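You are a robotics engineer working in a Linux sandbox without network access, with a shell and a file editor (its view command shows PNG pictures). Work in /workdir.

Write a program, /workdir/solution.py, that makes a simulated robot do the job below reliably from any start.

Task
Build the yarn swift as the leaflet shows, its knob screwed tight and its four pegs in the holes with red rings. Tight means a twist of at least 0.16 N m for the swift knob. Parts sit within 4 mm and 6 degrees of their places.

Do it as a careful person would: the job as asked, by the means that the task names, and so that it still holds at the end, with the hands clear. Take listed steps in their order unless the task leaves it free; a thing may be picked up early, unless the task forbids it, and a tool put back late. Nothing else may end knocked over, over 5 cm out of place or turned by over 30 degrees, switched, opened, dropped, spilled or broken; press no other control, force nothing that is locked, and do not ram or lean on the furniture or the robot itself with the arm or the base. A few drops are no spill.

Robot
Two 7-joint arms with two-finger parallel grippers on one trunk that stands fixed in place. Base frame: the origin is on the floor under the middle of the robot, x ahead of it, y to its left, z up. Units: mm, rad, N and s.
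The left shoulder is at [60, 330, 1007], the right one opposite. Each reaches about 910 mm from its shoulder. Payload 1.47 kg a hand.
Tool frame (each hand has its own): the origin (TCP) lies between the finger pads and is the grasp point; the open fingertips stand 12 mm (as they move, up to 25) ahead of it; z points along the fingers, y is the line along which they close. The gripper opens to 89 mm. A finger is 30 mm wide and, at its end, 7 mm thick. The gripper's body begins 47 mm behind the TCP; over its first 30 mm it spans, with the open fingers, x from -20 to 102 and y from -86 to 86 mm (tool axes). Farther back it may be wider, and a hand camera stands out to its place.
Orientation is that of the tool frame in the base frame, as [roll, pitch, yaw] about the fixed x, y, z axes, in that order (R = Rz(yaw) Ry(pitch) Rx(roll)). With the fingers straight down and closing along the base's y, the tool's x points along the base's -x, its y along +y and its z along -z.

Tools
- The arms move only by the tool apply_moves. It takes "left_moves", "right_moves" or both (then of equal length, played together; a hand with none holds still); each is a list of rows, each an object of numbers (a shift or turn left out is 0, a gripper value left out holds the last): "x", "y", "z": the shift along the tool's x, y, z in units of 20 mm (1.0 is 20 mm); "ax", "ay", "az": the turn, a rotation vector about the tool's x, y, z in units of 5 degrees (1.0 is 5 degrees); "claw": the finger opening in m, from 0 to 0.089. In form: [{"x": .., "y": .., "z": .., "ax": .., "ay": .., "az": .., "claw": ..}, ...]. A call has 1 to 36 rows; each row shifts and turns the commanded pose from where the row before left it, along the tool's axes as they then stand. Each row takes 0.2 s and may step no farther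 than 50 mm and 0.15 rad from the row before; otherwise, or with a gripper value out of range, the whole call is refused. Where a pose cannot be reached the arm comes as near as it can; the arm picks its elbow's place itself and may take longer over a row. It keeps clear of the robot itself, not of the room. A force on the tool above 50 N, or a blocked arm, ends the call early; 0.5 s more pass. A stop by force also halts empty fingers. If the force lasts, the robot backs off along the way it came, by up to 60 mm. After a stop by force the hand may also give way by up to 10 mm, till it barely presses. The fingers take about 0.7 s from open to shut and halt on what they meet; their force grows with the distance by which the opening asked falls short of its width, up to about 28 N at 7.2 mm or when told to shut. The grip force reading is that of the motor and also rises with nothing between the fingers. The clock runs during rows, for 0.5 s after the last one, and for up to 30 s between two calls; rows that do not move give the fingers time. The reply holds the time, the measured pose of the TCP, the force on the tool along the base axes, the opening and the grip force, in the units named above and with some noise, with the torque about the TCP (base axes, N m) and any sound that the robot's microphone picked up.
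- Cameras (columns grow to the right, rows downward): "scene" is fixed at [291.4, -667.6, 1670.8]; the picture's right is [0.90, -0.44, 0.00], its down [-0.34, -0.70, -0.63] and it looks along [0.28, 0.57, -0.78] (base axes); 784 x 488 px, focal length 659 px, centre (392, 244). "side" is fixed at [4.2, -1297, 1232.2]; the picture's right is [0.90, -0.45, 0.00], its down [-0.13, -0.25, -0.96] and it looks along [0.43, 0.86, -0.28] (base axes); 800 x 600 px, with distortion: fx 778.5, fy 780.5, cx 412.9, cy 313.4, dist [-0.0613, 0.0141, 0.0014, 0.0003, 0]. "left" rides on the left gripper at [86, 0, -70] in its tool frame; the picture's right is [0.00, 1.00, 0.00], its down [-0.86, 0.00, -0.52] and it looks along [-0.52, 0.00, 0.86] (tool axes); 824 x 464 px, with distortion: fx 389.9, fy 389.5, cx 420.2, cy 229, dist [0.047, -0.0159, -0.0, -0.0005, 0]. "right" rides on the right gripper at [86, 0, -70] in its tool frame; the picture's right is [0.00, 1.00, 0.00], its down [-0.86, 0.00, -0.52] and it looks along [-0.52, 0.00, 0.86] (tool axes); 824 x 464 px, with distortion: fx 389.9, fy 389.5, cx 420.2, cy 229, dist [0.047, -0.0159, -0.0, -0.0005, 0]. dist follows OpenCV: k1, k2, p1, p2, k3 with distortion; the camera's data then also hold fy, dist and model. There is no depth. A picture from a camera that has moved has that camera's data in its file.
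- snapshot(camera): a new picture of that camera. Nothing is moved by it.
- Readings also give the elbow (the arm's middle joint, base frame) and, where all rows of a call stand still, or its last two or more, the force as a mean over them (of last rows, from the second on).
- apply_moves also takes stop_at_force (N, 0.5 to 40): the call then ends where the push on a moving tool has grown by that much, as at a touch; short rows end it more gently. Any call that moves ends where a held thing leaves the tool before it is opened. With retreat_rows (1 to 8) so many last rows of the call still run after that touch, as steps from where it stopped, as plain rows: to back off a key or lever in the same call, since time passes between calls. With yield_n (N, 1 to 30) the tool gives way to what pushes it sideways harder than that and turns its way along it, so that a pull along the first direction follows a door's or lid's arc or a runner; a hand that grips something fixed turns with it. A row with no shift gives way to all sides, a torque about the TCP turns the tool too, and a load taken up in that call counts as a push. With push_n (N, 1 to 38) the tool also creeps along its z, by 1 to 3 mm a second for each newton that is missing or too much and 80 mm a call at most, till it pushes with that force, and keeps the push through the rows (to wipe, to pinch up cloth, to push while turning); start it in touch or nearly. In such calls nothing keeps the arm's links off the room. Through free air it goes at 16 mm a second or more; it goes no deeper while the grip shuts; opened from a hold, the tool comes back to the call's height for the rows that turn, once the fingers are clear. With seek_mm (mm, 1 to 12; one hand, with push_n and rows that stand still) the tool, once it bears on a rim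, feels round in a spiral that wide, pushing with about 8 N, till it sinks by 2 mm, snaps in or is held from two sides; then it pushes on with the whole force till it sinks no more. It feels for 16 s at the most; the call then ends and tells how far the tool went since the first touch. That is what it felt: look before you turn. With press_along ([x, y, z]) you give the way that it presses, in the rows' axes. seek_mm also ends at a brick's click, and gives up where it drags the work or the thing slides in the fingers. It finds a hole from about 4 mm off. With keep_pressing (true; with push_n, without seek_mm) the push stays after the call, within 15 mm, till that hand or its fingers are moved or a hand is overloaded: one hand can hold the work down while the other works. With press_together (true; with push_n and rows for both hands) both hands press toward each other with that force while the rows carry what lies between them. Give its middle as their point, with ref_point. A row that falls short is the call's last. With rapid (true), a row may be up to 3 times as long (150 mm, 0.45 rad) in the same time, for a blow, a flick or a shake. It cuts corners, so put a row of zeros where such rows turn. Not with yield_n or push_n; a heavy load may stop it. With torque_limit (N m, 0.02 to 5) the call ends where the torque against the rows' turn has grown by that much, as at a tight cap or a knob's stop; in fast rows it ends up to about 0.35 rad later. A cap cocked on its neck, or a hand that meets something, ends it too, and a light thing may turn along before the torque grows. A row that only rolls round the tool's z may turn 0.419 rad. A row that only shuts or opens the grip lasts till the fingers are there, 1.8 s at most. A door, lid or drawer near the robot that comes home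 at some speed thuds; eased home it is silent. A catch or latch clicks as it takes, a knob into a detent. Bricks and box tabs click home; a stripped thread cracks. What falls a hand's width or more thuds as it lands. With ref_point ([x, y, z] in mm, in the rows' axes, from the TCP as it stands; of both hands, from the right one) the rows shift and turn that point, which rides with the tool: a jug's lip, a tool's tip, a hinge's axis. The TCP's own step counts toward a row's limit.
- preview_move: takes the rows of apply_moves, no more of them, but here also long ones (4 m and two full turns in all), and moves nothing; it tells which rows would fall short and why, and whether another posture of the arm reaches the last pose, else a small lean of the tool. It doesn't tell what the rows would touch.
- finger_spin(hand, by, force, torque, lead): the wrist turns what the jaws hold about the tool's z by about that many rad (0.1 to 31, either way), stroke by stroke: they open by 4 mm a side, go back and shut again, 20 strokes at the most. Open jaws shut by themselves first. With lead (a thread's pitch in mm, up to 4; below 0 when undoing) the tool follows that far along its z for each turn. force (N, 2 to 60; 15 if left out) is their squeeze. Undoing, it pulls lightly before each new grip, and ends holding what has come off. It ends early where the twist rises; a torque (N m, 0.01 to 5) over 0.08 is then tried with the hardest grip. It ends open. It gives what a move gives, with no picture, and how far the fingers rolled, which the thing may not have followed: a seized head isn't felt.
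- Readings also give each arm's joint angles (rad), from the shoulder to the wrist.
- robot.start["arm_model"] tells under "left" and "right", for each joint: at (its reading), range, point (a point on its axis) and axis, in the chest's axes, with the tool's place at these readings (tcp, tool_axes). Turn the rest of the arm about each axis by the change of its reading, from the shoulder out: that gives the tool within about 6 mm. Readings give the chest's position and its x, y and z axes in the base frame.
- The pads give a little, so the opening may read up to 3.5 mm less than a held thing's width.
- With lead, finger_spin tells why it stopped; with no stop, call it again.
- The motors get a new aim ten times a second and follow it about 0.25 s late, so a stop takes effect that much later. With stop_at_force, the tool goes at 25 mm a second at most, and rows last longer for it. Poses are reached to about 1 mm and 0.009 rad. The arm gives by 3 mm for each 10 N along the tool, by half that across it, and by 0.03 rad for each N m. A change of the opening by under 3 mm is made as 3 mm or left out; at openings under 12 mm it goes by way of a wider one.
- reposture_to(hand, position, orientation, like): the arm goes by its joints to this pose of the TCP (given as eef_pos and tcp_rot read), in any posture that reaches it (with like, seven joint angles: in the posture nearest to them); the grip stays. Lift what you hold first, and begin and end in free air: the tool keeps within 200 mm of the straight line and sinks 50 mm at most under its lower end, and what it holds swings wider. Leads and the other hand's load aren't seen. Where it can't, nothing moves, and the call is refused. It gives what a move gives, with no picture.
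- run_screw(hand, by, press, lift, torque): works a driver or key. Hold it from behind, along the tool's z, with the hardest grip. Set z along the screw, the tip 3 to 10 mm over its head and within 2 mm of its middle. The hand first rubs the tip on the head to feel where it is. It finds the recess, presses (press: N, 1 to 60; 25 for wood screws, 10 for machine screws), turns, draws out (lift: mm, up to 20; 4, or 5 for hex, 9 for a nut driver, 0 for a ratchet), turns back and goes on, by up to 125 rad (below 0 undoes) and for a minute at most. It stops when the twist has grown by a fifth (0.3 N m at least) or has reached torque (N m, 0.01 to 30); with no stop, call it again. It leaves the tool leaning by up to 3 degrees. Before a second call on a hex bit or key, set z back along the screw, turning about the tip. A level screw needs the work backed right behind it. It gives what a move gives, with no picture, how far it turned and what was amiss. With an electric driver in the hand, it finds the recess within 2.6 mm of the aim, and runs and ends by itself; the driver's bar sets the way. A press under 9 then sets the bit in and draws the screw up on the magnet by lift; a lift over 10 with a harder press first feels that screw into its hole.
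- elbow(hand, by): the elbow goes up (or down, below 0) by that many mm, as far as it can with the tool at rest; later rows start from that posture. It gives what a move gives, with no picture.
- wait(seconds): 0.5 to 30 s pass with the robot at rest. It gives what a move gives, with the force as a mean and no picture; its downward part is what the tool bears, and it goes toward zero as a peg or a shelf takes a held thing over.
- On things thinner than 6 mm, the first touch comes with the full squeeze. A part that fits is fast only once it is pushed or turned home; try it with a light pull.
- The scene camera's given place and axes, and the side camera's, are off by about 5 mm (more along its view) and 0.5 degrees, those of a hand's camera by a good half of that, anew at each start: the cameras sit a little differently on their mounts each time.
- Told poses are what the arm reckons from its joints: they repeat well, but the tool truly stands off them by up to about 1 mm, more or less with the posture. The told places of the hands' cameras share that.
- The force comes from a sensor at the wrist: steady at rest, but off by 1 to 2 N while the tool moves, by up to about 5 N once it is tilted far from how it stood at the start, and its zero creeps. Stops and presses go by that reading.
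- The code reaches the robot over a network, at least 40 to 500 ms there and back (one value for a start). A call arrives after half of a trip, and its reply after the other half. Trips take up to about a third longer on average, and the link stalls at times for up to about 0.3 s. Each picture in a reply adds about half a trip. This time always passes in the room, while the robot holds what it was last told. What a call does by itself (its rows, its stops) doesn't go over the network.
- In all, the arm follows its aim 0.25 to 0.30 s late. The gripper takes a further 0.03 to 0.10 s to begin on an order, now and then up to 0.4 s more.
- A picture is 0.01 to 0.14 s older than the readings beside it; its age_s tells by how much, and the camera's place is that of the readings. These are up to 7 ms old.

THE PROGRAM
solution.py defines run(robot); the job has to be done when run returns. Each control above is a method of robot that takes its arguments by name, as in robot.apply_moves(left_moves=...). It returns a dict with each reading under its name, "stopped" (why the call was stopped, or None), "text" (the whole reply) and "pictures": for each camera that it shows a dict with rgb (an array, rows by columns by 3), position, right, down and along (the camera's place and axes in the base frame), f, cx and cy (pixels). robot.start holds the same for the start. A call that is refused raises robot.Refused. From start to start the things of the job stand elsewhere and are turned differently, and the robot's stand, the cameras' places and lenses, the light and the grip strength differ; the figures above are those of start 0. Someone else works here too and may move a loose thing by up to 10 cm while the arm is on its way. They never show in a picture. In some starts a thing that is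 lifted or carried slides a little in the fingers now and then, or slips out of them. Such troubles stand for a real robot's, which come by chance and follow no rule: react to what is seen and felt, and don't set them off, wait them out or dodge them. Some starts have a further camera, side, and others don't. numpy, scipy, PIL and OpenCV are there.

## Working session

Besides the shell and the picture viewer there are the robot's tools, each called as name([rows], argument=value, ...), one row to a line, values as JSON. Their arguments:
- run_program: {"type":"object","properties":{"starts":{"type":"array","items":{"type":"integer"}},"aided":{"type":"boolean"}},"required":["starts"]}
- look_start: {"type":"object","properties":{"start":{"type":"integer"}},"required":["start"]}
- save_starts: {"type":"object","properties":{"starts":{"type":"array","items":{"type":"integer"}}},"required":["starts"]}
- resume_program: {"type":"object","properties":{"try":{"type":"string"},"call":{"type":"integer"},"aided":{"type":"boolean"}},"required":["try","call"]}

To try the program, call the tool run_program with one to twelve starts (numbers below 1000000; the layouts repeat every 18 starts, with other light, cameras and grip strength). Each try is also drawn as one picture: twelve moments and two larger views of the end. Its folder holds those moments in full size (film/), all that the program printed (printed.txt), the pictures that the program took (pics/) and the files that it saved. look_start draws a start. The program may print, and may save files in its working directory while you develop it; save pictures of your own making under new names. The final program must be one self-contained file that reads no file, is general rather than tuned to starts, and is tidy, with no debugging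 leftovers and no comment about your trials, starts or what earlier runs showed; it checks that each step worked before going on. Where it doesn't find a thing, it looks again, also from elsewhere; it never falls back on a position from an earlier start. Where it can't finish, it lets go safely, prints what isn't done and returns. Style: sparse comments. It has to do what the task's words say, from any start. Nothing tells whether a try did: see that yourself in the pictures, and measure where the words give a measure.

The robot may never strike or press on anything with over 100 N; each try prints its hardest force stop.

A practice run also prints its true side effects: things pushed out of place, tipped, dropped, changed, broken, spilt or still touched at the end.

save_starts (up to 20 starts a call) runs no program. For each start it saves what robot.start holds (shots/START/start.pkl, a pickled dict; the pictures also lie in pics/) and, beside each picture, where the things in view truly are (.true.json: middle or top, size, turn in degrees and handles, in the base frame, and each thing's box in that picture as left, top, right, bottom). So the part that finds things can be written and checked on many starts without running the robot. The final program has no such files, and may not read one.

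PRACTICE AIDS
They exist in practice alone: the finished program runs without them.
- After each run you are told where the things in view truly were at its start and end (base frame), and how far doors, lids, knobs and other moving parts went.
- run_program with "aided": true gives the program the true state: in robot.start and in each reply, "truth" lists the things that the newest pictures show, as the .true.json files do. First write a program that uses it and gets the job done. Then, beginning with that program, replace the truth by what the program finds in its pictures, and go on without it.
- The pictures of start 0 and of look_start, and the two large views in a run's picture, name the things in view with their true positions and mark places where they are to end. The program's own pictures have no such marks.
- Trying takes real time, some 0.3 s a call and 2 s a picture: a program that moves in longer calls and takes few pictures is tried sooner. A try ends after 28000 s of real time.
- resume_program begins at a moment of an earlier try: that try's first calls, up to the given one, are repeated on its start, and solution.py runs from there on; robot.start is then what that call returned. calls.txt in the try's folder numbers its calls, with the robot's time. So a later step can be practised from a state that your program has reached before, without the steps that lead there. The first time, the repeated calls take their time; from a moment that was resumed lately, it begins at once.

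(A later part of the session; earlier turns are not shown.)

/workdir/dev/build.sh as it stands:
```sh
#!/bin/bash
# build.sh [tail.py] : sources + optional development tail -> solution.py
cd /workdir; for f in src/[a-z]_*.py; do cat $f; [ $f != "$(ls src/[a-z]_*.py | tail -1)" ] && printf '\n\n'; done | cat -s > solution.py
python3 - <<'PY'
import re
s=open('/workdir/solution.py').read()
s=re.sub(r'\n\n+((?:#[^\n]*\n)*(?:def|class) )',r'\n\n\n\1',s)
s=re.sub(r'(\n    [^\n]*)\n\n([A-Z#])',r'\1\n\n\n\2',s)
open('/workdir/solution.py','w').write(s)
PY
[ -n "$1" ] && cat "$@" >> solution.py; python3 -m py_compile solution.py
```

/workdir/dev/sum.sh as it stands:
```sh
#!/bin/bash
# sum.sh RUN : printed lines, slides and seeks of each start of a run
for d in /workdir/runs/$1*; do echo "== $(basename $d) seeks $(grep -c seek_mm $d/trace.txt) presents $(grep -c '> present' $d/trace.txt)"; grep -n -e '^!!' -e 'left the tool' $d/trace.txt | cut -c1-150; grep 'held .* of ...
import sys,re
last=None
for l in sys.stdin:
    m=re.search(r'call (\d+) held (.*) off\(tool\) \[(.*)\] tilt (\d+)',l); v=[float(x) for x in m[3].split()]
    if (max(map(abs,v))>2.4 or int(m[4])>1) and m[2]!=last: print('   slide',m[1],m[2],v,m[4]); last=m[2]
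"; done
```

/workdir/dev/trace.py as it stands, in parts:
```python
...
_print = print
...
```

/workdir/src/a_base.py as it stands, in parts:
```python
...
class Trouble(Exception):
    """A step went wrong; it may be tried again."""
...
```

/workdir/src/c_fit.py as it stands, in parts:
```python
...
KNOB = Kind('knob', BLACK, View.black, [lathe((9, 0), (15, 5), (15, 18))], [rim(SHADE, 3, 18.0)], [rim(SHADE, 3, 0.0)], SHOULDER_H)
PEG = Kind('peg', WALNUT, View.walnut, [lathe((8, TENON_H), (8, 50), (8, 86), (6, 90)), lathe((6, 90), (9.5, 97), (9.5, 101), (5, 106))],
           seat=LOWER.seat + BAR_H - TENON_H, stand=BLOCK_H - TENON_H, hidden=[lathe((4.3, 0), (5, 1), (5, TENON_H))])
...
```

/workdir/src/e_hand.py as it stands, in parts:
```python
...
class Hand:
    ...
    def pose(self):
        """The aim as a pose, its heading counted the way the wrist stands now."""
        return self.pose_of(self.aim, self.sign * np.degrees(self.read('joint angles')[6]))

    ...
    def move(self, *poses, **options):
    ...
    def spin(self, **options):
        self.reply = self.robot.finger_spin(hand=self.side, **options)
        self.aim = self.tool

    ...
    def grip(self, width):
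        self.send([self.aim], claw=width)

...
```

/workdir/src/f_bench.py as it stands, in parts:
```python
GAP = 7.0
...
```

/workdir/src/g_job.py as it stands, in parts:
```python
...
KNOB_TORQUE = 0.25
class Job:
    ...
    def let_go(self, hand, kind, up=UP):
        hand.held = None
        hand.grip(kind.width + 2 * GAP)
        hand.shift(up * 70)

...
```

run_program(starts=[85,89,90,91,92,93,94,95,96,97,98,99], aided=true)

```text
start 85: the program ran to its end; ended at 734 s after 334 calls; force stops 0; side effects: none; picture: runs/045_start85/film.png
truly, at the start (base frame, mm): swift base middle [570.0, 32.0, 758.0], turned -74.0 degrees; bearing ring middle [706.0, 91.0, 728.0], turned -126.0 degrees; lower swift arm middle [603.0, 293.0, 730.0], turned 0.0 degrees; upper swift arm middle [562.0, -236.0, 730.0], turned -179.0 degrees; swift peg middle [567.0, 221.0, 783.0], turned -113.0 degrees; swift peg middle [626.0, 197.0, 783.0], turned -113.0 degrees; swift peg middle [638.0, -111.0, 783.0], turned -92.0 degrees; swift peg middle [702.0, -113.0, 783.0], turned -92.0 degrees; swift knob middle [559.0, -107.0, 729.0], turned -2.0 degrees; braiding stand leg middle [680.0, -371.0, 821.0], turned -90.0 degrees; braiding stand leg middle [740.0, -371.0, 821.0], turned -90.0 degrees; braiding stand leg middle [680.0, -439.0, 821.0], turned -90.0 degrees; braiding stand top middle [530.0, -405.0, 743.0], turned -90.0 degrees; peg block middle [670.0, -112.0, 732.0], turned -92.0 degrees; braiding stand leg middle [740.0, -439.0, 821.0], turned -90.0 degrees; rest block middle [530.0, -405.0, 727.0], turned -90.0 degrees
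truly, at the end (base frame, mm): swift base middle [570.0, 32.0, 758.0], turned -74.0 degrees; bearing ring middle [570.0, 32.0, 758.0], turned -136.0 degrees; lower swift arm middle [570.0, 32.0, 776.0], turned -35.0 degrees; upper swift arm middle [570.0, 32.0, 776.0], turned -125.0 degrees; swift peg middle [638.0, 127.0, 825.0], turned -93.0 degrees; swift peg middle [502.0, -64.0, 825.0], turned -113.0 degrees; swift peg middle [474.0, 99.0, 825.0], turned -91.0 degrees; swift peg middle [665.0, -36.0, 825.0], turned -148.0 degrees; swift knob middle [570.0, 32.0, 796.0], turned -96.0 degrees; braiding stand top middle [530.0, -405.0, 743.0], turned -90.0 degrees; large counterweight middle [465.0, -580.0, 726.0], turned -90.0 degrees; rest block middle [530.0, -405.0, 727.0], turned -90.0 degrees; braiding stand leg middle [680.0, -439.0, 821.0], turned -90.0 degrees; braiding stand leg middle [680.0, -371.0, 821.0], turned -90.0 degrees; braiding stand leg middle [740.0, -439.0, 821.0], turned -90.0 degrees; braiding stand base middle [630.0, -625.0, 747.0], turned -90.0 degrees
The swift is built, its knob is tight and its four pegs are in the red-ringed holes.

start 89: the program ran to its end; ended at 774 s after 338 calls; force stops 0; side effects: none; picture: runs/045_start89/film.png
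truly, at the start (base frame, mm): swift base middle [419.0, -134.0, 758.0], turned 79.0 degrees; bearing ring middle [519.0, 0.0, 728.0], turned 80.0 degrees; lower swift arm middle [544.0, 148.0, 730.0], turned 6.0 degrees; upper swift arm middle [540.0, -334.0, 730.0], turned -3.0 degrees; swift peg middle [610.0, 62.0, 783.0], turned -94.0 degrees; swift peg middle [674.0, 57.0, 783.0], turned -94.0 degrees; swift peg middle [620.0, -271.0, 783.0], turned -86.0 degrees; swift peg middle [684.0, -266.0, 783.0], turned -86.0 degrees; swift knob middle [640.0, -431.0, 729.0], turned -120.0 degrees; peg block middle [642.0, 59.0, 732.0], turned -94.0 degrees; braiding stand leg middle [630.0, -521.0, 821.0], turned -90.0 degrees; braiding stand top middle [480.0, -555.0, 743.0], turned -90.0 degrees; peg block middle [652.0, -268.0, 732.0], turned -86.0 degrees; braiding stand leg middle [690.0, -521.0, 821.0], turned -90.0 degrees; rest block middle [480.0, -555.0, 727.0], turned -90.0 degrees; braiding stand leg middle [630.0, -589.0, 821.0], turned -90.0 degrees
truly, at the end (base frame, mm): swift base middle [418.0, -133.0, 758.0], turned 77.0 degrees; bearing ring middle [418.0, -133.0, 758.0], turned 57.0 degrees; lower swift arm middle [418.0, -133.0, 776.0], turned -24.0 degrees; upper swift arm middle [418.0, -133.0, 776.0], turned 66.0 degrees; swift peg middle [371.0, -241.0, 825.0], turned -125.0 degrees; swift peg middle [311.0, -86.0, 825.0], turned -138.0 degrees; swift peg middle [466.0, -27.0, 825.0], turned -101.0 degrees; swift peg middle [525.0, -181.0, 825.0], turned -53.0 degrees; swift knob middle [418.0, -133.0, 796.0], turned -113.0 degrees; braiding stand top middle [480.0, -555.0, 743.0], turned -90.0 degrees; braiding stand leg middle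 [630.0, -521.0, 821.0], turned -90.0 degrees; rest block middle [480.0, -555.0, 727.0], turned -90.0 degrees; braiding stand leg middle [630.0, -589.0, 821.0], turned -90.0 degrees; braiding stand leg middle [690.0, -521.0, 821.0], turned -90.0 degrees; braiding stand leg middle [690.0, -589.0, 821.0], turned -90.0 degrees; large counterweight middle [415.0, -730.0, 726.0], turned -90.0 degrees
The swift is built, its knob is tight and its four pegs are in the red-ringed holes.

start 90: the program ran to its end; ended at 785 s after 384 calls; force stops 0; side effects: none; picture: runs/045_start90/film.png
truly, at the start (base frame, mm): swift base middle [671.0, -42.0, 758.0], turned -115.0 degrees; bearing ring middle [459.0, -164.0, 728.0], turned 111.0 degrees; lower swift arm middle [602.0, 216.0, 730.0], turned -2.0 degrees; upper swift arm middle [631.0, -356.0, 730.0], turned -7.0 degrees; swift peg middle [649.0, 114.0, 783.0], turned -73.0 degrees; swift peg middle [710.0, 133.0, 783.0], turned -73.0 degrees; swift peg middle [642.0, -233.0, 783.0], turned -72.0 degrees; swift peg middle [703.0, -213.0, 783.0], turned -72.0 degrees; swift knob middle [539.0, -22.0, 729.0], turned 76.0 degrees; braiding stand leg middle [680.0, -471.0, 821.0], turned -90.0 degrees; peg block middle [672.0, -223.0, 732.0], turned -72.0 degrees; braiding stand leg middle [740.0, -471.0, 821.0], turned -90.0 degrees; braiding stand leg middle [680.0, -539.0, 821.0], turned -90.0 degrees; braiding stand top middle [530.0, -505.0, 743.0], turned -90.0 degrees; braiding stand leg middle [740.0, -539.0, 821.0], turned -90.0 degrees; rest block middle [530.0, -505.0, 727.0], turned -90.0 degrees
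truly, at the end (base frame, mm): swift base middle [671.0, -43.0, 758.0], turned -119.0 degrees; bearing ring middle [671.0, -43.0, 758.0], turned 118.0 degrees; lower swift arm middle [671.0, -43.0, 776.0], turned -51.0 degrees; upper swift arm middle [671.0, -43.0, 776.0], turned 40.0 degrees; swift peg middle [597.0, 48.0, 825.0], turned -114.0 degrees; swift peg middle [761.0, 32.0, 825.0], turned -61.0 degrees; swift peg middle [581.0, -117.0, 825.0], turned -63.0 degrees; swift peg middle [745.0, -133.0, 825.0], turned -33.0 degrees; swift knob middle [671.0, -43.0, 796.0], turned 68.0 degrees; braiding stand top middle [530.0, -505.0, 743.0], turned -90.0 degrees; rest block middle [530.0, -505.0, 727.0], turned -90.0 degrees; braiding stand leg middle [680.0, -471.0, 821.0], turned -90.0 degrees; braiding stand leg middle [680.0, -539.0, 821.0], turned -90.0 degrees; large counterweight middle [465.0, -680.0, 726.0], turned -90.0 degrees; braiding stand leg middle [740.0, -471.0, 821.0], turned -90.0 degrees; braiding stand leg middle [740.0, -539.0, 821.0], turned -90.0 degrees
Setback: the upper arm has slipped out of the fingers.
The swift is built, its knob is tight and its four pegs are in the red-ringed holes.

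start 91: the program ran to its end; ended at 799 s after 370 calls; force stops 0; side effects: none; picture: runs/045_start91/film.png
truly, at the start (base frame, mm): swift base middle [543.0, -128.0, 758.0], turned -10.0 degrees; bearing ring middle [343.0, -21.0, 728.0], turned -171.0 degrees; lower swift arm middle [472.0, 112.0, 730.0], turned 2.0 degrees; upper swift arm middle [538.0, -397.0, 730.0], turned -180.0 degrees; swift peg middle [441.0, 13.0, 783.0], turned -74.0 degrees; swift peg middle [502.0, 31.0, 783.0], turned -74.0 degrees; swift peg middle [465.0, -289.0, 783.0], turned -86.0 degrees; swift peg middle [528.0, -285.0, 783.0], turned -86.0 degrees; swift knob middle [361.0, -319.0, 729.0], turned 53.0 degrees; peg block middle [471.0, 22.0, 732.0], turned -74.0 degrees; peg block middle [496.0, -287.0, 732.0], turned -86.0 degrees; braiding stand leg middle [580.0, -571.0, 821.0], turned -90.0 degrees; leaflet middle [795.0, -96.0, 853.0], turned -89.0 degrees; braiding stand leg middle [640.0, -571.0, 821.0], turned -90.0 degrees; braiding stand top middle [430.0, -605.0, 743.0], turned -90.0 degrees; braiding stand leg middle [580.0, -639.0, 821.0], turned -90.0 degrees
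truly, at the end (base frame, mm): swift base middle [543.0, -128.0, 758.0], turned -10.0 degrees; bearing ring middle [543.0, -128.0, 758.0], turned -172.0 degrees; lower swift arm middle [543.0, -128.0, 776.0], turned -39.0 degrees; upper swift arm middle [543.0, -128.0, 776.0], turned -128.0 degrees; swift peg middle [452.0, -55.0, 825.0], turned -95.0 degrees; swift peg middle [615.0, -36.0, 825.0], turned -71.0 degrees; swift peg middle [634.0, -201.0, 825.0], turned 74.0 degrees; swift peg middle [471.0, -220.0, 825.0], turned -69.0 degrees; swift knob middle [543.0, -128.0, 796.0], turned 89.0 degrees; braiding stand leg middle [580.0, -571.0, 821.0], turned -90.0 degrees; braiding stand top middle [430.0, -605.0, 743.0], turned -90.0 degrees; braiding stand leg middle [580.0, -639.0, 821.0], turned -90.0 degrees; braiding stand leg middle [640.0, -571.0, 821.0], turned -90.0 degrees; rest block middle [430.0, -605.0, 727.0], turned -90.0 degrees; braiding stand leg middle [640.0, -639.0, 821.0], turned -90.0 degrees; peg block middle [496.0, -287.0, 732.0], turned -86.0 degrees
The swift is built, its knob is tight and its four pegs are in the red-ringed holes.

start 92: the program ran to its end; ended at 809 s after 383 calls; force stops 0; side effects: none; picture: runs/045_start92/film.png
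truly, at the start (base frame, mm): swift base middle [633.0, -35.0, 758.0], turned 91.0 degrees; bearing ring middle [409.0, -25.0, 728.0], turned -122.0 degrees; lower swift arm middle [529.0, 255.0, 730.0], turned 3.0 degrees; upper swift arm middle [630.0, -305.0, 730.0], turned 2.0 degrees; swift peg middle [440.0, 56.0, 783.0], turned -67.0 degrees; swift peg middle [499.0, 82.0, 783.0], turned -67.0 degrees; swift peg middle [566.0, -152.0, 783.0], turned -92.0 degrees; swift peg middle [630.0, -154.0, 783.0], turned -92.0 degrees; swift knob middle [435.0, -146.0, 729.0], turned -111.0 degrees; peg block middle [470.0, 69.0, 732.0], turned -67.0 degrees; peg block middle [598.0, -153.0, 732.0], turned -92.0 degrees; braiding stand leg middle [630.0, -421.0, 821.0], turned -90.0 degrees; braiding stand top middle [480.0, -455.0, 743.0], turned -90.0 degrees; rest block middle [480.0, -455.0, 727.0], turned -90.0 degrees; braiding stand leg middle [690.0, -421.0, 821.0], turned -90.0 degrees; braiding stand leg middle [630.0, -489.0, 821.0], turned -90.0 degrees
truly, at the end (base frame, mm): swift base middle [629.0, -34.0, 758.0], turned 90.0 degrees; bearing ring middle [629.0, -34.0, 758.0], turned -91.0 degrees; lower swift arm middle [629.0, -34.0, 776.0], turned -60.0 degrees; upper swift arm middle [629.0, -34.0, 776.0], turned 30.0 degrees; swift peg middle [688.0, -135.0, 825.0], turned -44.0 degrees; swift peg middle [528.0, -93.0, 825.0], turned 20.0 degrees; swift peg middle [730.0, 25.0, 825.0], turned -16.0 degrees; swift peg middle [570.0, 67.0, 825.0], turned -94.0 degrees; swift knob middle [629.0, -34.0, 796.0], turned -117.0 degrees; braiding stand top middle [480.0, -455.0, 743.0], turned -90.0 degrees; braiding stand leg middle [630.0,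 -489.0, 821.0], turned -90.0 degrees; braiding stand leg middle [630.0, -421.0, 821.0], turned -90.0 degrees; rest block middle [480.0, -455.0, 727.0], turned -90.0 degrees; large counterweight middle [415.0, -630.0, 726.0], turned -90.0 degrees; braiding stand leg middle [690.0, -489.0, 821.0], turned -90.0 degrees; braiding stand leg middle [690.0, -421.0, 821.0], turned -90.0 degrees
Setback: the upper arm is not between the fingers.
The swift is built, its knob is tight and its four pegs are in the red-ringed holes.

start 93: the program ran to its end; ended at 715 s after 337 calls; force stops 0; side effects: none; picture: runs/045_start93/film.png
truly, at the start (base frame, mm): swift base middle [558.0, -45.0, 758.0], turned 10.0 degrees; bearing ring middle [386.0, -39.0, 728.0], turned -164.0 degrees; lower swift arm middle [526.0, 206.0, 730.0], turned -3.0 degrees; upper swift arm middle [556.0, -350.0, 730.0], turned -3.0 degrees; swift peg middle [636.0, 93.0, 783.0], turned -62.0 degrees; swift peg middle [692.0, 124.0, 783.0], turned -62.0 degrees; swift peg middle [511.0, -197.0, 783.0], turned -71.0 degrees; swift peg middle [571.0, -176.0, 783.0], turned -71.0 degrees; swift knob middle [445.0, 89.0, 729.0], turned 102.0 degrees; peg block middle [541.0, -187.0, 732.0], turned -71.0 degrees; braiding stand leg middle [630.0, -471.0, 821.0], turned -90.0 degrees; braiding stand top middle [480.0, -505.0, 743.0], turned -90.0 degrees; peg block middle [664.0, 108.0, 732.0], turned -62.0 degrees; rest block middle [480.0, -505.0, 727.0], turned -90.0 degrees; braiding stand leg middle [690.0, -471.0, 821.0], turned -90.0 degrees; braiding stand leg middle [630.0, -539.0, 821.0], turned -90.0 degrees
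truly, at the end (base frame, mm): swift base middle [558.0, -45.0, 758.0], turned 10.0 degrees; bearing ring middle [558.0, -45.0, 758.0], turned -145.0 degrees; lower swift arm middle [558.0, -45.0, 776.0], turned -65.0 degrees; upper swift arm middle [558.0, -45.0, 776.0], turned 25.0 degrees; swift peg middle [452.0, -93.0, 825.0], turned -105.0 degrees; swift peg middle [664.0, 4.0, 825.0], turned -79.0 degrees; swift peg middle [606.0, -151.0, 825.0], turned -76.0 degrees; swift peg middle [509.0, 62.0, 825.0], turned -53.0 degrees; swift knob middle [558.0, -45.0, 796.0], turned 121.0 degrees; braiding stand top middle [480.0, -505.0, 743.0], turned -90.0 degrees; braiding stand leg middle [630.0, -471.0, 821.0], turned -90.0 degrees; braiding stand leg middle [630.0, -539.0, 821.0], turned -90.0 degrees; rest block middle [480.0, -505.0, 727.0], turned -90.0 degrees; braiding stand leg middle [690.0, -471.0, 821.0], turned -90.0 degrees; braiding stand leg middle [690.0, -539.0, 821.0], turned -90.0 degrees; large counterweight middle [415.0, -680.0, 726.0], turned -90.0 degrees
The swift is built, its knob is tight and its four pegs are in the red-ringed holes.

start 94: the program ran to its end; ended at 732 s after 344 calls; force stops 0; side effects: none; picture: runs/045_start94/film.png
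truly, at the start (base frame, mm): swift base middle [617.0, -94.0, 758.0], turned 89.0 degrees; bearing ring middle [433.0, -36.0, 728.0], turned -123.0 degrees; lower swift arm middle [584.0, 110.0, 730.0], turned 2.0 degrees; upper swift arm middle [579.0, -340.0, 730.0], turned -1.0 degrees; swift peg middle [554.0, 43.0, 783.0], turned -91.0 degrees; swift peg middle [618.0, 42.0, 783.0], turned -91.0 degrees; swift peg middle [533.0, -274.0, 783.0], turned -79.0 degrees; swift peg middle [596.0, -262.0, 783.0], turned -79.0 degrees; swift knob middle [452.0, -274.0, 729.0], turned 85.0 degrees; peg block middle [586.0, 43.0, 732.0], turned -91.0 degrees; peg block middle [564.0, -268.0, 732.0], turned -79.0 degrees
truly, at the end (base frame, mm): swift base middle [616.0, -94.0, 758.0], turned 89.0 degrees; bearing ring middle [616.0, -94.0, 758.0], turned -93.0 degrees; lower swift arm middle [617.0, -94.0, 776.0], turned 50.0 degrees; upper swift arm middle [616.0, -94.0, 776.0], turned -40.0 degrees; swift peg middle [542.0, -184.0, 825.0], turned -121.0 degrees; swift peg middle [691.0, -4.0, 825.0], turned -100.0 degrees; swift peg middle [526.0, -19.0, 825.0], turned 11.0 degrees; swift peg middle [706.0, -169.0, 825.0], turned -73.0 degrees; swift knob middle [616.0, -94.0, 796.0], turned 45.0 degrees; braiding stand top middle [530.0, -555.0, 743.0], turned -90.0 degrees; rest block middle [530.0, -555.0, 727.0], turned -90.0 degrees; braiding stand leg middle [680.0, -521.0, 821.0], turned -90.0 degrees; braiding stand leg middle [680.0, -589.0, 821.0], turned -90.0 degrees; large counterweight middle [465.0, -730.0, 726.0], turned -90.0 degrees; braiding stand leg middle [740.0, -521.0, 821.0], turned -90.0 degrees; peg block middle [564.0, -268.0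, 732.0], turned -79.0 degrees
The swift is built, its knob is tight and its four pegs are in the red-ringed holes.

start 95: the program ran to its end; ended at 708 s after 342 calls; force stops 0; side effects: none; picture: runs/045_start95/film.png
truly, at the start (base frame, mm): swift base middle [591.0, -53.0, 758.0], turned 142.0 degrees; bearing ring middle [428.0, 73.0, 728.0], turned -85.0 degrees; lower swift arm middle [568.0, 186.0, 730.0], turned 175.0 degrees; upper swift arm middle [615.0, -317.0, 730.0], turned 5.0 degrees; swift peg middle [551.0, 97.0, 783.0], turned -76.0 degrees; swift peg middle [613.0, 112.0, 783.0], turned -76.0 degrees; swift peg middle [480.0, -203.0, 783.0], turned -107.0 degrees; swift peg middle [541.0, -222.0, 783.0], turned -107.0 degrees; swift knob middle [368.0, -19.0, 729.0], turned 114.0 degrees; peg block middle [582.0, 104.0, 732.0], turned -76.0 degrees; peg block middle [511.0, -213.0, 732.0], turned -107.0 degrees; braiding stand leg middle [630.0, -471.0, 821.0], turned -90.0 degrees
truly, at the end (base frame, mm): swift base middle [591.0, -54.0, 758.0], turned 142.0 degrees; bearing ring middle [591.0, -55.0, 758.0], turned -85.0 degrees; lower swift arm middle [591.0, -55.0, 776.0], turned 127.0 degrees; upper swift arm middle [591.0, -55.0, 776.0], turned 37.0 degrees; swift peg middle [661.0, -148.0, 825.0], turned -103.0 degrees; swift peg middle [520.0, 39.0, 825.0], turned -90.0 degrees; swift peg middle [685.0, 15.0, 825.0], turned -86.0 degrees; swift peg middle [497.0, -124.0, 825.0], turned -64.0 degrees; swift knob middle [591.0, -54.0, 796.0], turned 130.0 degrees; braiding stand top middle [480.0, -505.0, 743.0], turned -90.0 degrees; braiding stand leg middle [630.0, -471.0, 821.0],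 turned -90.0 degrees; braiding stand leg middle [630.0, -539.0, 821.0], turned -90.0 degrees; rest block middle [480.0, -505.0, 727.0], turned -90.0 degrees; braiding stand leg middle [690.0, -471.0, 821.0], turned -90.0 degrees; braiding stand leg middle [690.0, -539.0, 821.0], turned -90.0 degrees; large counterweight middle [415.0, -680.0, 726.0], turned -90.0 degrees
The swift is built, its knob is tight and its four pegs are in the red-ringed holes.

start 96: the program ran to its end; ended at 782 s after 322 calls; force stops 0; side effects: none; picture: runs/045_start96/film.png
truly, at the start (base frame, mm): swift base middle [472.0, -66.0, 758.0], turned -89.0 degrees; bearing ring middle [610.0, -35.0, 728.0], turned 104.0 degrees; lower swift arm middle [526.0, 219.0, 730.0], turned 179.0 degrees; upper swift arm middle [483.0, -318.0, 730.0], turned -20.0 degrees; swift peg middle [571.0, 130.0, 783.0], turned -126.0 degrees; swift peg middle [623.0, 93.0, 783.0], turned -126.0 degrees; swift peg middle [475.0, -187.0, 783.0], turned -95.0 degrees; swift peg middle [539.0, -192.0, 783.0], turned -95.0 degrees; swift knob middle [603.0, -106.0, 729.0], turned 20.0 degrees; peg block middle [597.0, 112.0, 732.0], turned -126.0 degrees; peg block middle [507.0, -190.0, 732.0], turned -95.0 degrees; braiding stand leg middle [580.0, -471.0, 821.0], turned -90.0 degrees; braiding stand leg middle [640.0, -471.0, 821.0], turned -90.0 degrees; braiding stand top middle [430.0, -505.0, 743.0], turned -90.0 degrees; braiding stand leg middle [580.0, -539.0, 821.0], turned -90.0 degrees
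truly, at the end (base frame, mm): swift base middle [471.0, -65.0, 758.0], turned -89.0 degrees; bearing ring middle [472.0, -64.0, 758.0], turned 138.0 degrees; lower swift arm middle [472.0, -65.0, 776.0], turned 140.0 degrees; upper swift arm middle [472.0, -65.0, 776.0], turned 50.0 degrees; swift peg middle [547.0, 25.0, 825.0], turned -128.0 degrees; swift peg middle [382.0, 11.0, 825.0], turned -116.0 degrees; swift peg middle [561.0, -140.0, 825.0], turned -52.0 degrees; swift peg middle [397.0, -155.0, 825.0], turned 55.0 degrees; swift knob middle [471.0, -65.0, 796.0], turned 10.0 degrees; braiding stand leg middle [580.0, -471.0, 821.0], turned -90.0 degrees; braiding stand leg middle [580.0, -539.0, 821.0], turned -90.0 degrees; braiding stand top middle [430.0, -505.0, 743.0], turned -90.0 degrees; rest block middle [430.0, -505.0, 727.0], turned -90.0 degrees; braiding stand leg middle [640.0, -471.0, 821.0], turned -90.0 degrees; braiding stand leg middle [640.0, -539.0, 821.0], turned -90.0 degrees; leg block middle [610.0, -505.0, 733.0], turned -90.0 degrees
The swift is built, its knob is tight and its four pegs are in the red-ringed holes.

start 97: the program ran to its end; ended at 731 s after 328 calls; force stops 0; side effects: none; picture: runs/045_start97/film.png
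truly, at the start (base frame, mm): swift base middle [595.0, -78.0, 758.0], turned 178.0 degrees; bearing ring middle [488.0, 63.0, 728.0], turned 74.0 degrees; lower swift arm middle [554.0, 146.0, 730.0], turned -1.0 degrees; upper swift arm middle [415.0, -145.0, 730.0], turned -96.0 degrees; swift peg middle [591.0, 80.0, 783.0], turned -103.0 degrees; swift peg middle [653.0, 66.0, 783.0], turned -103.0 degrees; swift peg middle [615.0, -263.0, 783.0], turned -84.0 degrees; swift peg middle [679.0, -256.0, 783.0], turned -84.0 degrees; swift knob middle [596.0, -191.0, 729.0], turned 147.0 degrees; braiding stand leg middle [630.0, -521.0, 821.0], turned -90.0 degrees; peg block middle [622.0, 73.0, 732.0], turned -103.0 degrees; peg block middle [647.0, -260.0, 732.0], turned -84.0 degrees; braiding stand leg middle [690.0, -521.0, 821.0], turned -90.0 degrees; braiding stand top middle [480.0, -555.0, 743.0], turned -90.0 degrees; braiding stand leg middle [630.0, -589.0, 821.0], turned -90.0 degrees; rest block middle [480.0, -555.0, 727.0], turned -90.0 degrees
truly, at the end (base frame, mm): swift base middle [595.0, -78.0, 758.0], turned 178.0 degrees; bearing ring middle [595.0, -78.0, 758.0], turned 34.0 degrees; lower swift arm middle [595.0, -78.0, 776.0], turned -50.0 degrees; upper swift arm middle [595.0, -78.0, 776.0], turned -140.0 degrees; swift peg middle [684.0, -2.0, 825.0], turned -106.0 degrees; swift peg middle [506.0, -154.0, 825.0], turned -115.0 degrees; swift peg middle [520.0, 11.0, 825.0], turned -62.0 degrees; swift peg middle [671.0, -167.0, 825.0], turned -110.0 degrees; swift knob middle [595.0, -78.0, 796.0], turned 128.0 degrees; braiding stand top middle [480.0, -555.0, 743.0], turned -90.0 degrees; braiding stand leg middle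 [630.0, -521.0, 821.0], turned -90.0 degrees; rest block middle [480.0, -555.0, 727.0], turned -90.0 degrees; braiding stand leg middle [630.0, -589.0, 821.0], turned -90.0 degrees; braiding stand leg middle [690.0, -521.0, 821.0], turned -90.0 degrees; braiding stand leg middle [690.0, -589.0, 821.0], turned -90.0 degrees; large counterweight middle [415.0, -730.0, 726.0], turned -90.0 degrees
The swift is built, its knob is tight and its four pegs are in the red-ringed holes.

start 98: the program ran to its end; ended at 672 s after 319 calls; force stops 0; side effects: none; picture: runs/045_start98/film.png
truly, at the start (base frame, mm): swift base middle [427.0, 6.0, 758.0], turned 179.0 degrees; bearing ring middle [453.0, -135.0, 728.0], turned -89.0 degrees; lower swift arm middle [598.0, 152.0, 730.0], turned 0.0 degrees; upper swift arm middle [524.0, -347.0, 730.0], turned 157.0 degrees; swift peg middle [563.0, -66.0, 783.0], turned -58.0 degrees; swift peg middle [617.0, -32.0, 783.0], turned -58.0 degrees; swift peg middle [458.0, -200.0, 783.0], turned -88.0 degrees; swift peg middle [522.0, -198.0, 783.0], turned -88.0 degrees; swift knob middle [639.0, -169.0, 729.0], turned -37.0 degrees; peg block middle [490.0, -199.0, 732.0], turned -88.0 degrees; peg block middle [590.0, -49.0, 732.0], turned -58.0 degrees; braiding stand leg middle [630.0, -521.0, 821.0], turned -90.0 degrees
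truly, at the end (base frame, mm): swift base middle [427.0, 5.0, 758.0], turned 179.0 degrees; bearing ring middle [427.0, 5.0, 758.0], turned -138.0 degrees; lower swift arm middle [427.0, 6.0, 776.0], turned -54.0 degrees; upper swift arm middle [427.0, 6.0, 776.0], turned -145.0 degrees; swift peg middle [331.0, -61.0, 825.0], turned -24.0 degrees; swift peg middle [522.0, 73.0, 825.0], turned -66.0 degrees; swift peg middle [495.0, -90.0, 825.0], turned -67.0 degrees; swift peg middle [358.0, 100.0, 825.0], turned -40.0 degrees; swift knob middle [427.0, 5.0, 796.0], turned -12.0 degrees; braiding stand top middle [480.0, -555.0, 743.0], turned -90.0 degrees; braiding stand leg middle [630.0, -521.0, 821.0], turned -90.0 degrees; rest block middle [480.0, -555.0, 727.0], turned -90.0 degrees; braiding stand leg middle [630.0, -589.0, 821.0], turned -90.0 degrees; braiding stand leg middle [690.0, -521.0, 821.0], turned -90.0 degrees; braiding stand leg middle [690.0, -589.0, 821.0], turned -90.0 degrees; large counterweight middle [415.0, -730.0, 726.0], turned -90.0 degrees
The swift is built, its knob is tight and its four pegs are in the red-ringed holes.

start 99: the program ran to its end; ended at 775 s after 334 calls; force stops 0; side effects: none; picture: runs/045_start99/film.png
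truly, at the start (base frame, mm): swift base middle [602.0, -63.0, 758.0], turned 156.0 degrees; bearing ring middle [528.0, 134.0, 728.0], turned 11.0 degrees; lower swift arm middle [589.0, 212.0, 730.0], turned 0.0 degrees; upper swift arm middle [577.0, -332.0, 730.0], turned 15.0 degrees; swift peg middle [620.0, 113.0, 783.0], turned -111.0 degrees; swift peg middle [680.0, 90.0, 783.0], turned -111.0 degrees; swift peg middle [582.0, -218.0, 783.0], turned -91.0 degrees; swift peg middle [646.0, -219.0, 783.0], turned -91.0 degrees; swift knob middle [456.0, -94.0, 729.0], turned 76.0 degrees; peg block middle [650.0, 102.0, 732.0], turned -111.0 degrees; peg block middle [614.0, -219.0, 732.0], turned -91.0 degrees; braiding stand leg middle [630.0, -471.0, 821.0], turned -90.0 degrees; braiding stand top middle [480.0, -505.0, 743.0], turned -90.0 degrees; braiding stand leg middle [690.0, -471.0, 821.0], turned -90.0 degrees; rest block middle [480.0, -505.0, 727.0], turned -90.0 degrees
truly, at the end (base frame, mm): swift base middle [602.0, -63.0, 758.0], turned 156.0 degrees; bearing ring middle [602.0, -63.0, 758.0], turned 1.0 degrees; lower swift arm middle [602.0, -63.0, 776.0], turned -49.0 degrees; upper swift arm middle [602.0, -63.0, 776.0], turned 41.0 degrees; swift peg middle [691.0, 13.0, 825.0], turned -128.0 degrees; swift peg middle [526.0, 25.0, 825.0], turned -107.0 degrees; swift peg middle [513.0, -140.0, 825.0], turned -105.0 degrees; swift peg middle [678.0, -151.0, 825.0], turned -84.0 degrees; swift knob middle [602.0, -63.0, 796.0], turned 89.0 degrees; braiding stand top middle [480.0, -505.0, 743.0], turned -90.0 degrees; braiding stand leg middle [630.0, -471.0, 821.0], turned -90.0 degrees; braiding stand leg middle [630.0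, -539.0, 821.0], turned -90.0 degrees; rest block middle [480.0, -505.0, 727.0], turned -90.0 degrees; braiding stand leg middle [690.0, -471.0, 821.0], turned -90.0 degrees; braiding stand leg middle [690.0, -539.0, 821.0], turned -90.0 degrees; large counterweight middle [415.0, -680.0, 726.0], turned -90.0 degrees
The swift is built, its knob is tight and its four pegs are in the red-ringed holes.
```

```bash
cd /workdir && dev/sum.sh 045
```

```text
== 045_start85 seeks 1 presents 8
479:!! The swift is built, its knob is tight and its four pegs are in the red-ringed holes.
   slide 97 lower swift arm [-0.7, -0.9, 7.0] 3
== 045_start89 seeks 1 presents 8
487:!! The swift is built, its knob is tight and its four pegs are in the red-ringed holes.
== 045_start90 seeks 3 presents 9
198:  #124 206s r [ 607.1 -278.8  879.6] F [0.1 0.1 0.1] op 0.0  row 7 (right hand): the held thing left the tool 
199:!! Setback: the upper arm has slipped out of the fingers.
562:!! The swift is built, its knob is tight and its four pegs are in the red-ringed holes.
== 045_start91 seeks 2 presents 10
524:!! The swift is built, its knob is tight and its four pegs are in the red-ringed holes.
== 045_start92 seeks 1 presents 8
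194:!! Setback: the upper arm is not between the fingers.
560:!! The swift is built, its knob is tight and its four pegs are in the red-ringed holes.
== 045_start93 seeks 1 presents 8
484:!! The swift is built, its knob is tight and its four pegs are in the red-ringed holes.
== 045_start94 seeks 2 presents 9
508:!! The swift is built, its knob is tight and its four pegs are in the red-ringed holes.
== 045_start95 seeks 0 presents 8
488:!! The swift is built, its knob is tight and its four pegs are in the red-ringed holes.
   slide 129 upper swift arm [-0.3, -0.0, 9.2] 5
== 045_start96 seeks 1 presents 8
471:!! The swift is built, its knob is tight and its four pegs are in the red-ringed holes.
== 045_start97 seeks 1 presents 8
475:!! The swift is built, its knob is tight and its four pegs are in the red-ringed holes.
== 045_start98 seeks 0 presents 8
469:!! The swift is built, its knob is tight and its four pegs are in the red-ringed holes.
== 045_start99 seeks 0 presents 8
481:!! The swift is built, its knob is tight and its four pegs are in the red-ringed holes.
```

View /workdir/runs/045_start92/film.png

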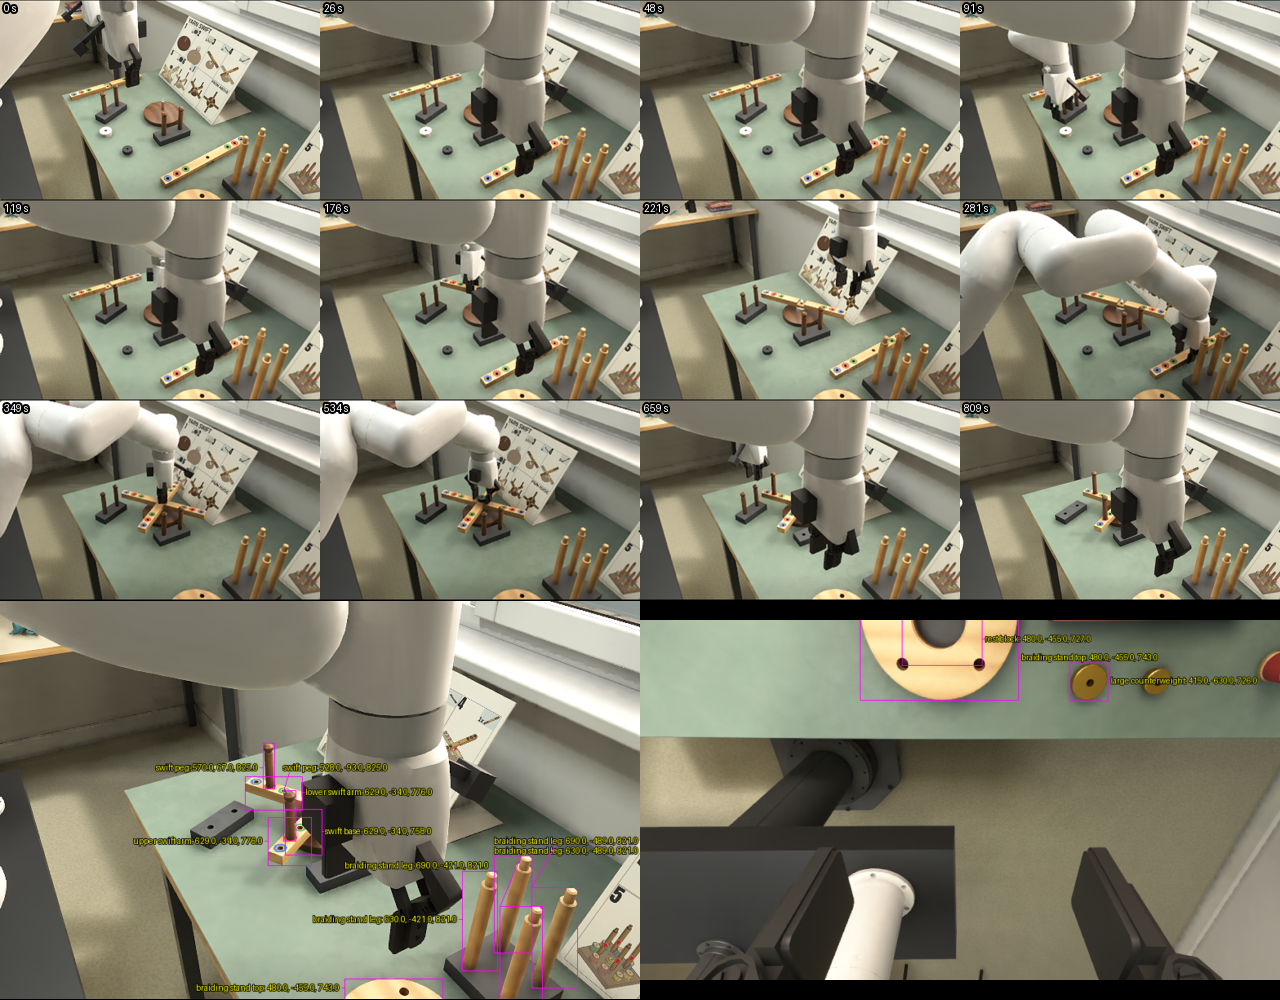

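```bash
cd /workdir && cat dev/x10.py; ls runs | tail -60 | tr '\n' ' '; du -sh runs; df -h /workdir | tail -1
```

```text
# ---- development: deliberate drops along the way, to practise the recovery ----
DROPS = {'bearing ring': 2, 'knob': 2}
LEAN = {}
UNTIL = 4
_present = Job.present
def present(self, hand, seat, above):
    kind = hand.held.kind
    if not hasattr(self, 'rng'): self.rng = np.random.default_rng(int(abs(self.robot.start['left_eef_pos'][0] * 1000 + self.robot.start['right_eef_pos'][1] * 10)) + SALT); self.drops = dict(DROPS); self.last = None
    if self.drops.get(kind.name, 0) and hand.pose[2] < 960 and (self.last != len(self.bench.built) or kind is not PEG):
        self.drops[kind.name] -= 1; self.lost = kind.name; self.last = len(self.bench.built)
        frame = Planner(self.bench, *self.bench.built[:4]).best(hand, kind, self.bench.swift.carry(seat), hand.held.frame.inverse)[1]
        route = self.bench.route(hand, hand.pose_of(frame.lifted(above + 20).carry(hand.held.frame.inverse)))
        k = self.rng.integers(1, len(route) - 2)
        if kind.name in LEAN:
            lean = self.rng.choice(LEAN[kind.name]) * hand.sign
            hand.move(route[1] + [0, 0, 60, 0, 0, 0], route[1] + [0, 0, 70, 0, 0, -lean])
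        else:
            hand.move(*route[:k + 1])
        _print('DROP', kind.name, hand.side, hand.pose); log('!! DROP', kind.name, hand.pose)
        hand.grip(kind.width + 20); hand.rest(); hand.held = None
        if kind.name in LEAN: hand.move(hand.pose + [0, 0, 70, 0, 0, 0], hand.pose * [1, 1, 1, 1, 1, 0] + [0, 0, 70, 0, 0, 0])
        raise Trouble('dropped on purpose')
    return _present(self, hand, seat, above)
Job.present = present
_add = Job.add
class Enough(Exception): pass
def add(self, kind):
    if len(self.bench.built) > UNTIL and not any(getattr(self, 'drops', DROPS).values()): raise Enough
    return _add(self, kind)
Job.add = add
_survey = Job.survey
def survey(self):
    self.last = getattr(self, 'last', None); n = len(STATE['looks']); _survey(self); seen = {}
    for l in STATE['looks'][n:]:
        for t in l['truth']:
            if t['tilt'] > 3 and 'leaf' not in t['name'] and (t['name'] != 'bearing ring' or len(self.bench.built) < 2) or self.last and t['name'].replace('swift ', '') == self.lost: seen[str(t['centre'])] = (t['name'], t['centre'], t['yaw'], t['tilt'])
    if hasattr(self, 'rng'): _print('  truth', list(seen.values()), 'found', [(tag(p.kind), p.middle.round().tolist(), round(p.frame.yaw), round(np.degrees(np.arccos(min(1, p.frame.axes[2, 2]))))) for p in self.bench.loose if p.kind is not p.kind.upright or self.last and p.kind.name == self.lost])
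Job.survey = survey
_run2 = run
def run(robot):
    try: _run2(robot)
    except Enough: _print('enough')
SALT = 0
036_start1 036_start2 036_start3 036_start4 036_start5 037_start0 037_start3 038_start10 038_start11 038_start6 038_start7 038_start8 038_start9 039_start74 039_start75 039_start76 040_start10 040_start11 040_start12 040_start13 040_start14 040_start15 041_start10 041_start11 041_start13 041_start15 042_start11 042_start15 042_start7 042_start8 043_start0 043_start14 043_start15 043_start3 043_start6 043_start9 044_start77 044_start78 044_start79 044_start80 044_start81 044_start82 044_start83 044_start84 044_start85 044_start86 044_start87 044_start88 045_start85 045_start89 045_start90 045_start91 045_start92 045_start93 045_start94 045_start95 045_start96 045_start97 045_start98 045_start99 4.7G	runs
/dev/vda        252G  6.3G   75G   8% /
```

```bash
cd /workdir && cat > dev/x13.py <<'E'

# ---- development: the first tightening is broken off early, to practise the second one ----
_tighten = Job.tighten
def tighten(self, hand):
    if not hasattr(self, 'once'):
        self.once = True
        hand.held = None
        hand.grip(KNOB.width + 2 * GAP)
        hand.move([*hand.aim.origin, hand.pose[3], 0, 0])
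        hand.spin(by=1.5, force=15, torque=KNOB_TORQUE, lead=1)
        self.let_go(hand, KNOB)
        raise Trouble('broken off on purpose')
    return _tighten(self, hand)
Job.tighten = tighten
_add = Job.add
class Enough(Exception): pass
def add(self, kind):
    if kind is PEG: raise Enough
    return _add(self, kind)
Job.add = add
_run2 = run
def run(robot):
    try: _run2(robot)
    except Enough: _print('enough; tight', JOB.tight)
E
dev/build.sh dev/trace.py dev/x13.py
```

```text
(no output)
```

run_program(starts=[1,8,13], aided=true)

```text
start 1: the program ran to its end; ended at 754 s after 307 calls; force stops 0; side effects: none; picture: runs/046_start1/film.png
truly, at the start (base frame, mm): swift base middle [543.0, -128.0, 758.0], turned -10.0 degrees; bearing ring middle [343.0, -21.0, 728.0], turned -171.0 degrees; lower swift arm middle [472.0, 112.0, 730.0], turned 2.0 degrees; upper swift arm middle [538.0, -397.0, 730.0], turned -180.0 degrees; swift peg middle [441.0, 13.0, 783.0], turned -74.0 degrees; swift peg middle [502.0, 31.0, 783.0], turned -74.0 degrees; swift peg middle [465.0, -289.0, 783.0], turned -86.0 degrees; swift peg middle [528.0, -285.0, 783.0], turned -86.0 degrees; swift knob middle [361.0, -319.0, 729.0], turned 53.0 degrees; peg block middle [471.0, 22.0, 732.0], turned -74.0 degrees; braiding stand leg middle [580.0, -571.0, 821.0], turned -90.0 degrees; peg block middle [496.0, -287.0, 732.0], turned -86.0 degrees; braiding stand leg middle [640.0, -571.0, 821.0], turned -90.0 degrees; braiding stand leg middle [580.0, -639.0, 821.0], turned -90.0 degrees; braiding stand top middle [430.0, -605.0, 743.0], turned -90.0 degrees; rest block middle [430.0, -605.0, 727.0], turned -90.0 degrees
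truly, at the end (base frame, mm): swift base middle [542.0, -129.0, 758.0], turned -21.0 degrees; bearing ring middle [542.0, -130.0, 758.0], turned 124.0 degrees; lower swift arm middle [542.0, -130.0, 776.0], turned -47.0 degrees; upper swift arm middle [542.0, -130.0, 776.0], turned -137.0 degrees; swift peg middle [441.0, 13.0, 783.0], turned -74.0 degrees; swift peg middle [502.0, 31.0, 783.0], turned -74.0 degrees; swift peg middle [465.0, -289.0, 783.0], turned -86.0 degrees; swift peg middle [528.0, -285.0, 783.0], turned -86.0 degrees; swift knob middle [542.0, -129.0, 796.0], turned 65.0 degrees; peg block middle [496.0, -287.0, 732.0], turned -86.0 degrees; peg block middle [471.0, 22.0, 732.0], turned -74.0 degrees; leaflet middle [795.0, -96.0, 853.0], turned -89.0 degrees; braiding stand leg middle [580.0, -571.0, 821.0], turned -90.0 degrees
Setback: the bearing ring has slipped out of the fingers.
Setback: the bearing ring has slipped out of the fingers.
Setback: broken off on purpose.
enough; tight True

start 8: the program ran to its end; ended at 570 s after 252 calls; force stops 0; side effects: none; picture: runs/046_start8/film.png
truly, at the start (base frame, mm): swift base middle [427.0, 6.0, 758.0], turned 179.0 degrees; bearing ring middle [453.0, -135.0, 728.0], turned -89.0 degrees; lower swift arm middle [598.0, 152.0, 730.0], turned 0.0 degrees; upper swift arm middle [524.0, -347.0, 730.0], turned 157.0 degrees; swift peg middle [563.0, -66.0, 783.0], turned -58.0 degrees; swift peg middle [617.0, -32.0, 783.0], turned -58.0 degrees; swift peg middle [458.0, -200.0, 783.0], turned -88.0 degrees; swift peg middle [522.0, -198.0, 783.0], turned -88.0 degrees; swift knob middle [639.0, -169.0, 729.0], turned -37.0 degrees; peg block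 middle [490.0, -199.0, 732.0], turned -88.0 degrees; braiding stand leg middle [630.0, -521.0, 821.0], turned -90.0 degrees; braiding stand leg middle [690.0, -521.0, 821.0], turned -90.0 degrees; braiding stand top middle [480.0, -555.0, 743.0], turned -90.0 degrees; peg block middle [590.0, -49.0, 732.0], turned -58.0 degrees; braiding stand leg middle [630.0, -589.0, 821.0], turned -90.0 degrees; rest block middle [480.0, -555.0, 727.0], turned -90.0 degrees
truly, at the end (base frame, mm): swift base middle [425.0, 4.0, 758.0], turned 171.0 degrees; bearing ring middle [425.0, 4.0, 758.0], turned -8.0 degrees; lower swift arm middle [425.0, 4.0, 776.0], turned -70.0 degrees; upper swift arm middle [425.0, 4.0, 776.0], turned -159.0 degrees; swift peg middle [563.0, -66.0, 783.0], turned -58.0 degrees; swift peg middle [617.0, -32.0, 783.0], turned -58.0 degrees; swift peg middle [458.0, -200.0, 783.0], turned -88.0 degrees; swift peg middle [522.0, -198.0, 783.0], turned -88.0 degrees; swift knob middle [425.0, 4.0, 796.0], turned -13.0 degrees; peg block middle [590.0, -49.0, 732.0], turned -58.0 degrees; peg block middle [490.0, -199.0, 732.0], turned -88.0 degrees; leaflet middle [842.0, -137.0, 853.0], turned -91.0 degrees
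Setback: the bearing ring is not between the fingers.
Setback: broken off on purpose.
enough; tight True

start 13: the program ran to its end; ended at 511 s after 221 calls; force stops 0; side effects: none; picture: runs/046_start13/film.png
truly, at the start (base frame, mm): swift base middle [570.0, 32.0, 758.0], turned -74.0 degrees; bearing ring middle [706.0, 91.0, 728.0], turned -126.0 degrees; lower swift arm middle [603.0, 293.0, 730.0], turned 0.0 degrees; upper swift arm middle [562.0, -236.0, 730.0], turned -179.0 degrees; swift peg middle [567.0, 221.0, 783.0], turned -113.0 degrees; swift peg middle [626.0, 197.0, 783.0], turned -113.0 degrees; swift peg middle [638.0, -111.0, 783.0], turned -92.0 degrees; swift peg middle [702.0, -113.0, 783.0], turned -92.0 degrees; swift knob middle [559.0, -107.0, 729.0], turned -2.0 degrees; peg block middle [670.0, -112.0, 732.0], turned -92.0 degrees; peg block middle [596.0, 209.0, 732.0], turned -113.0 degrees; braiding stand leg middle [680.0, -371.0, 821.0], turned -90.0 degrees; braiding stand top middle [530.0, -405.0, 743.0], turned -90.0 degrees; rest block middle [530.0, -405.0, 727.0], turned -90.0 degrees; braiding stand leg middle [740.0, -371.0, 821.0], turned -90.0 degrees; braiding stand leg middle [680.0, -439.0, 821.0], turned -90.0 degrees
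truly, at the end (base frame, mm): swift base middle [570.0, 32.0, 758.0], turned -74.0 degrees; bearing ring middle [570.0, 32.0, 758.0], turned -136.0 degrees; lower swift arm middle [570.0, 32.0, 776.0], turned -35.0 degrees; upper swift arm middle [570.0, 32.0, 776.0], turned -125.0 degrees; swift peg middle [567.0, 221.0, 783.0], turned -113.0 degrees; swift peg middle [626.0, 197.0, 783.0], turned -113.0 degrees; swift peg middle [638.0, -111.0, 783.0], turned -92.0 degrees; swift peg middle [702.0, -113.0, 783.0], turned -92.0 degrees; swift knob middle [570.0, 32.0, 796.0], turned -89.0 degrees; peg block middle [670.0, -112.0, 732.0], turned -92.0 degrees; peg block middle [596.0, 209.0, 732.0], turned -113.0 degrees; leaflet middle [944.0, -45.0, 853.0], turned -94.0 degrees; braiding stand leg middle [680.0, -371.0, 821.0], turned -90.0 degrees; braiding stand leg middle [740.0, -371.0, 821.0], turned -90.0 degrees
Setback: broken off on purpose.
enough; tight True
```

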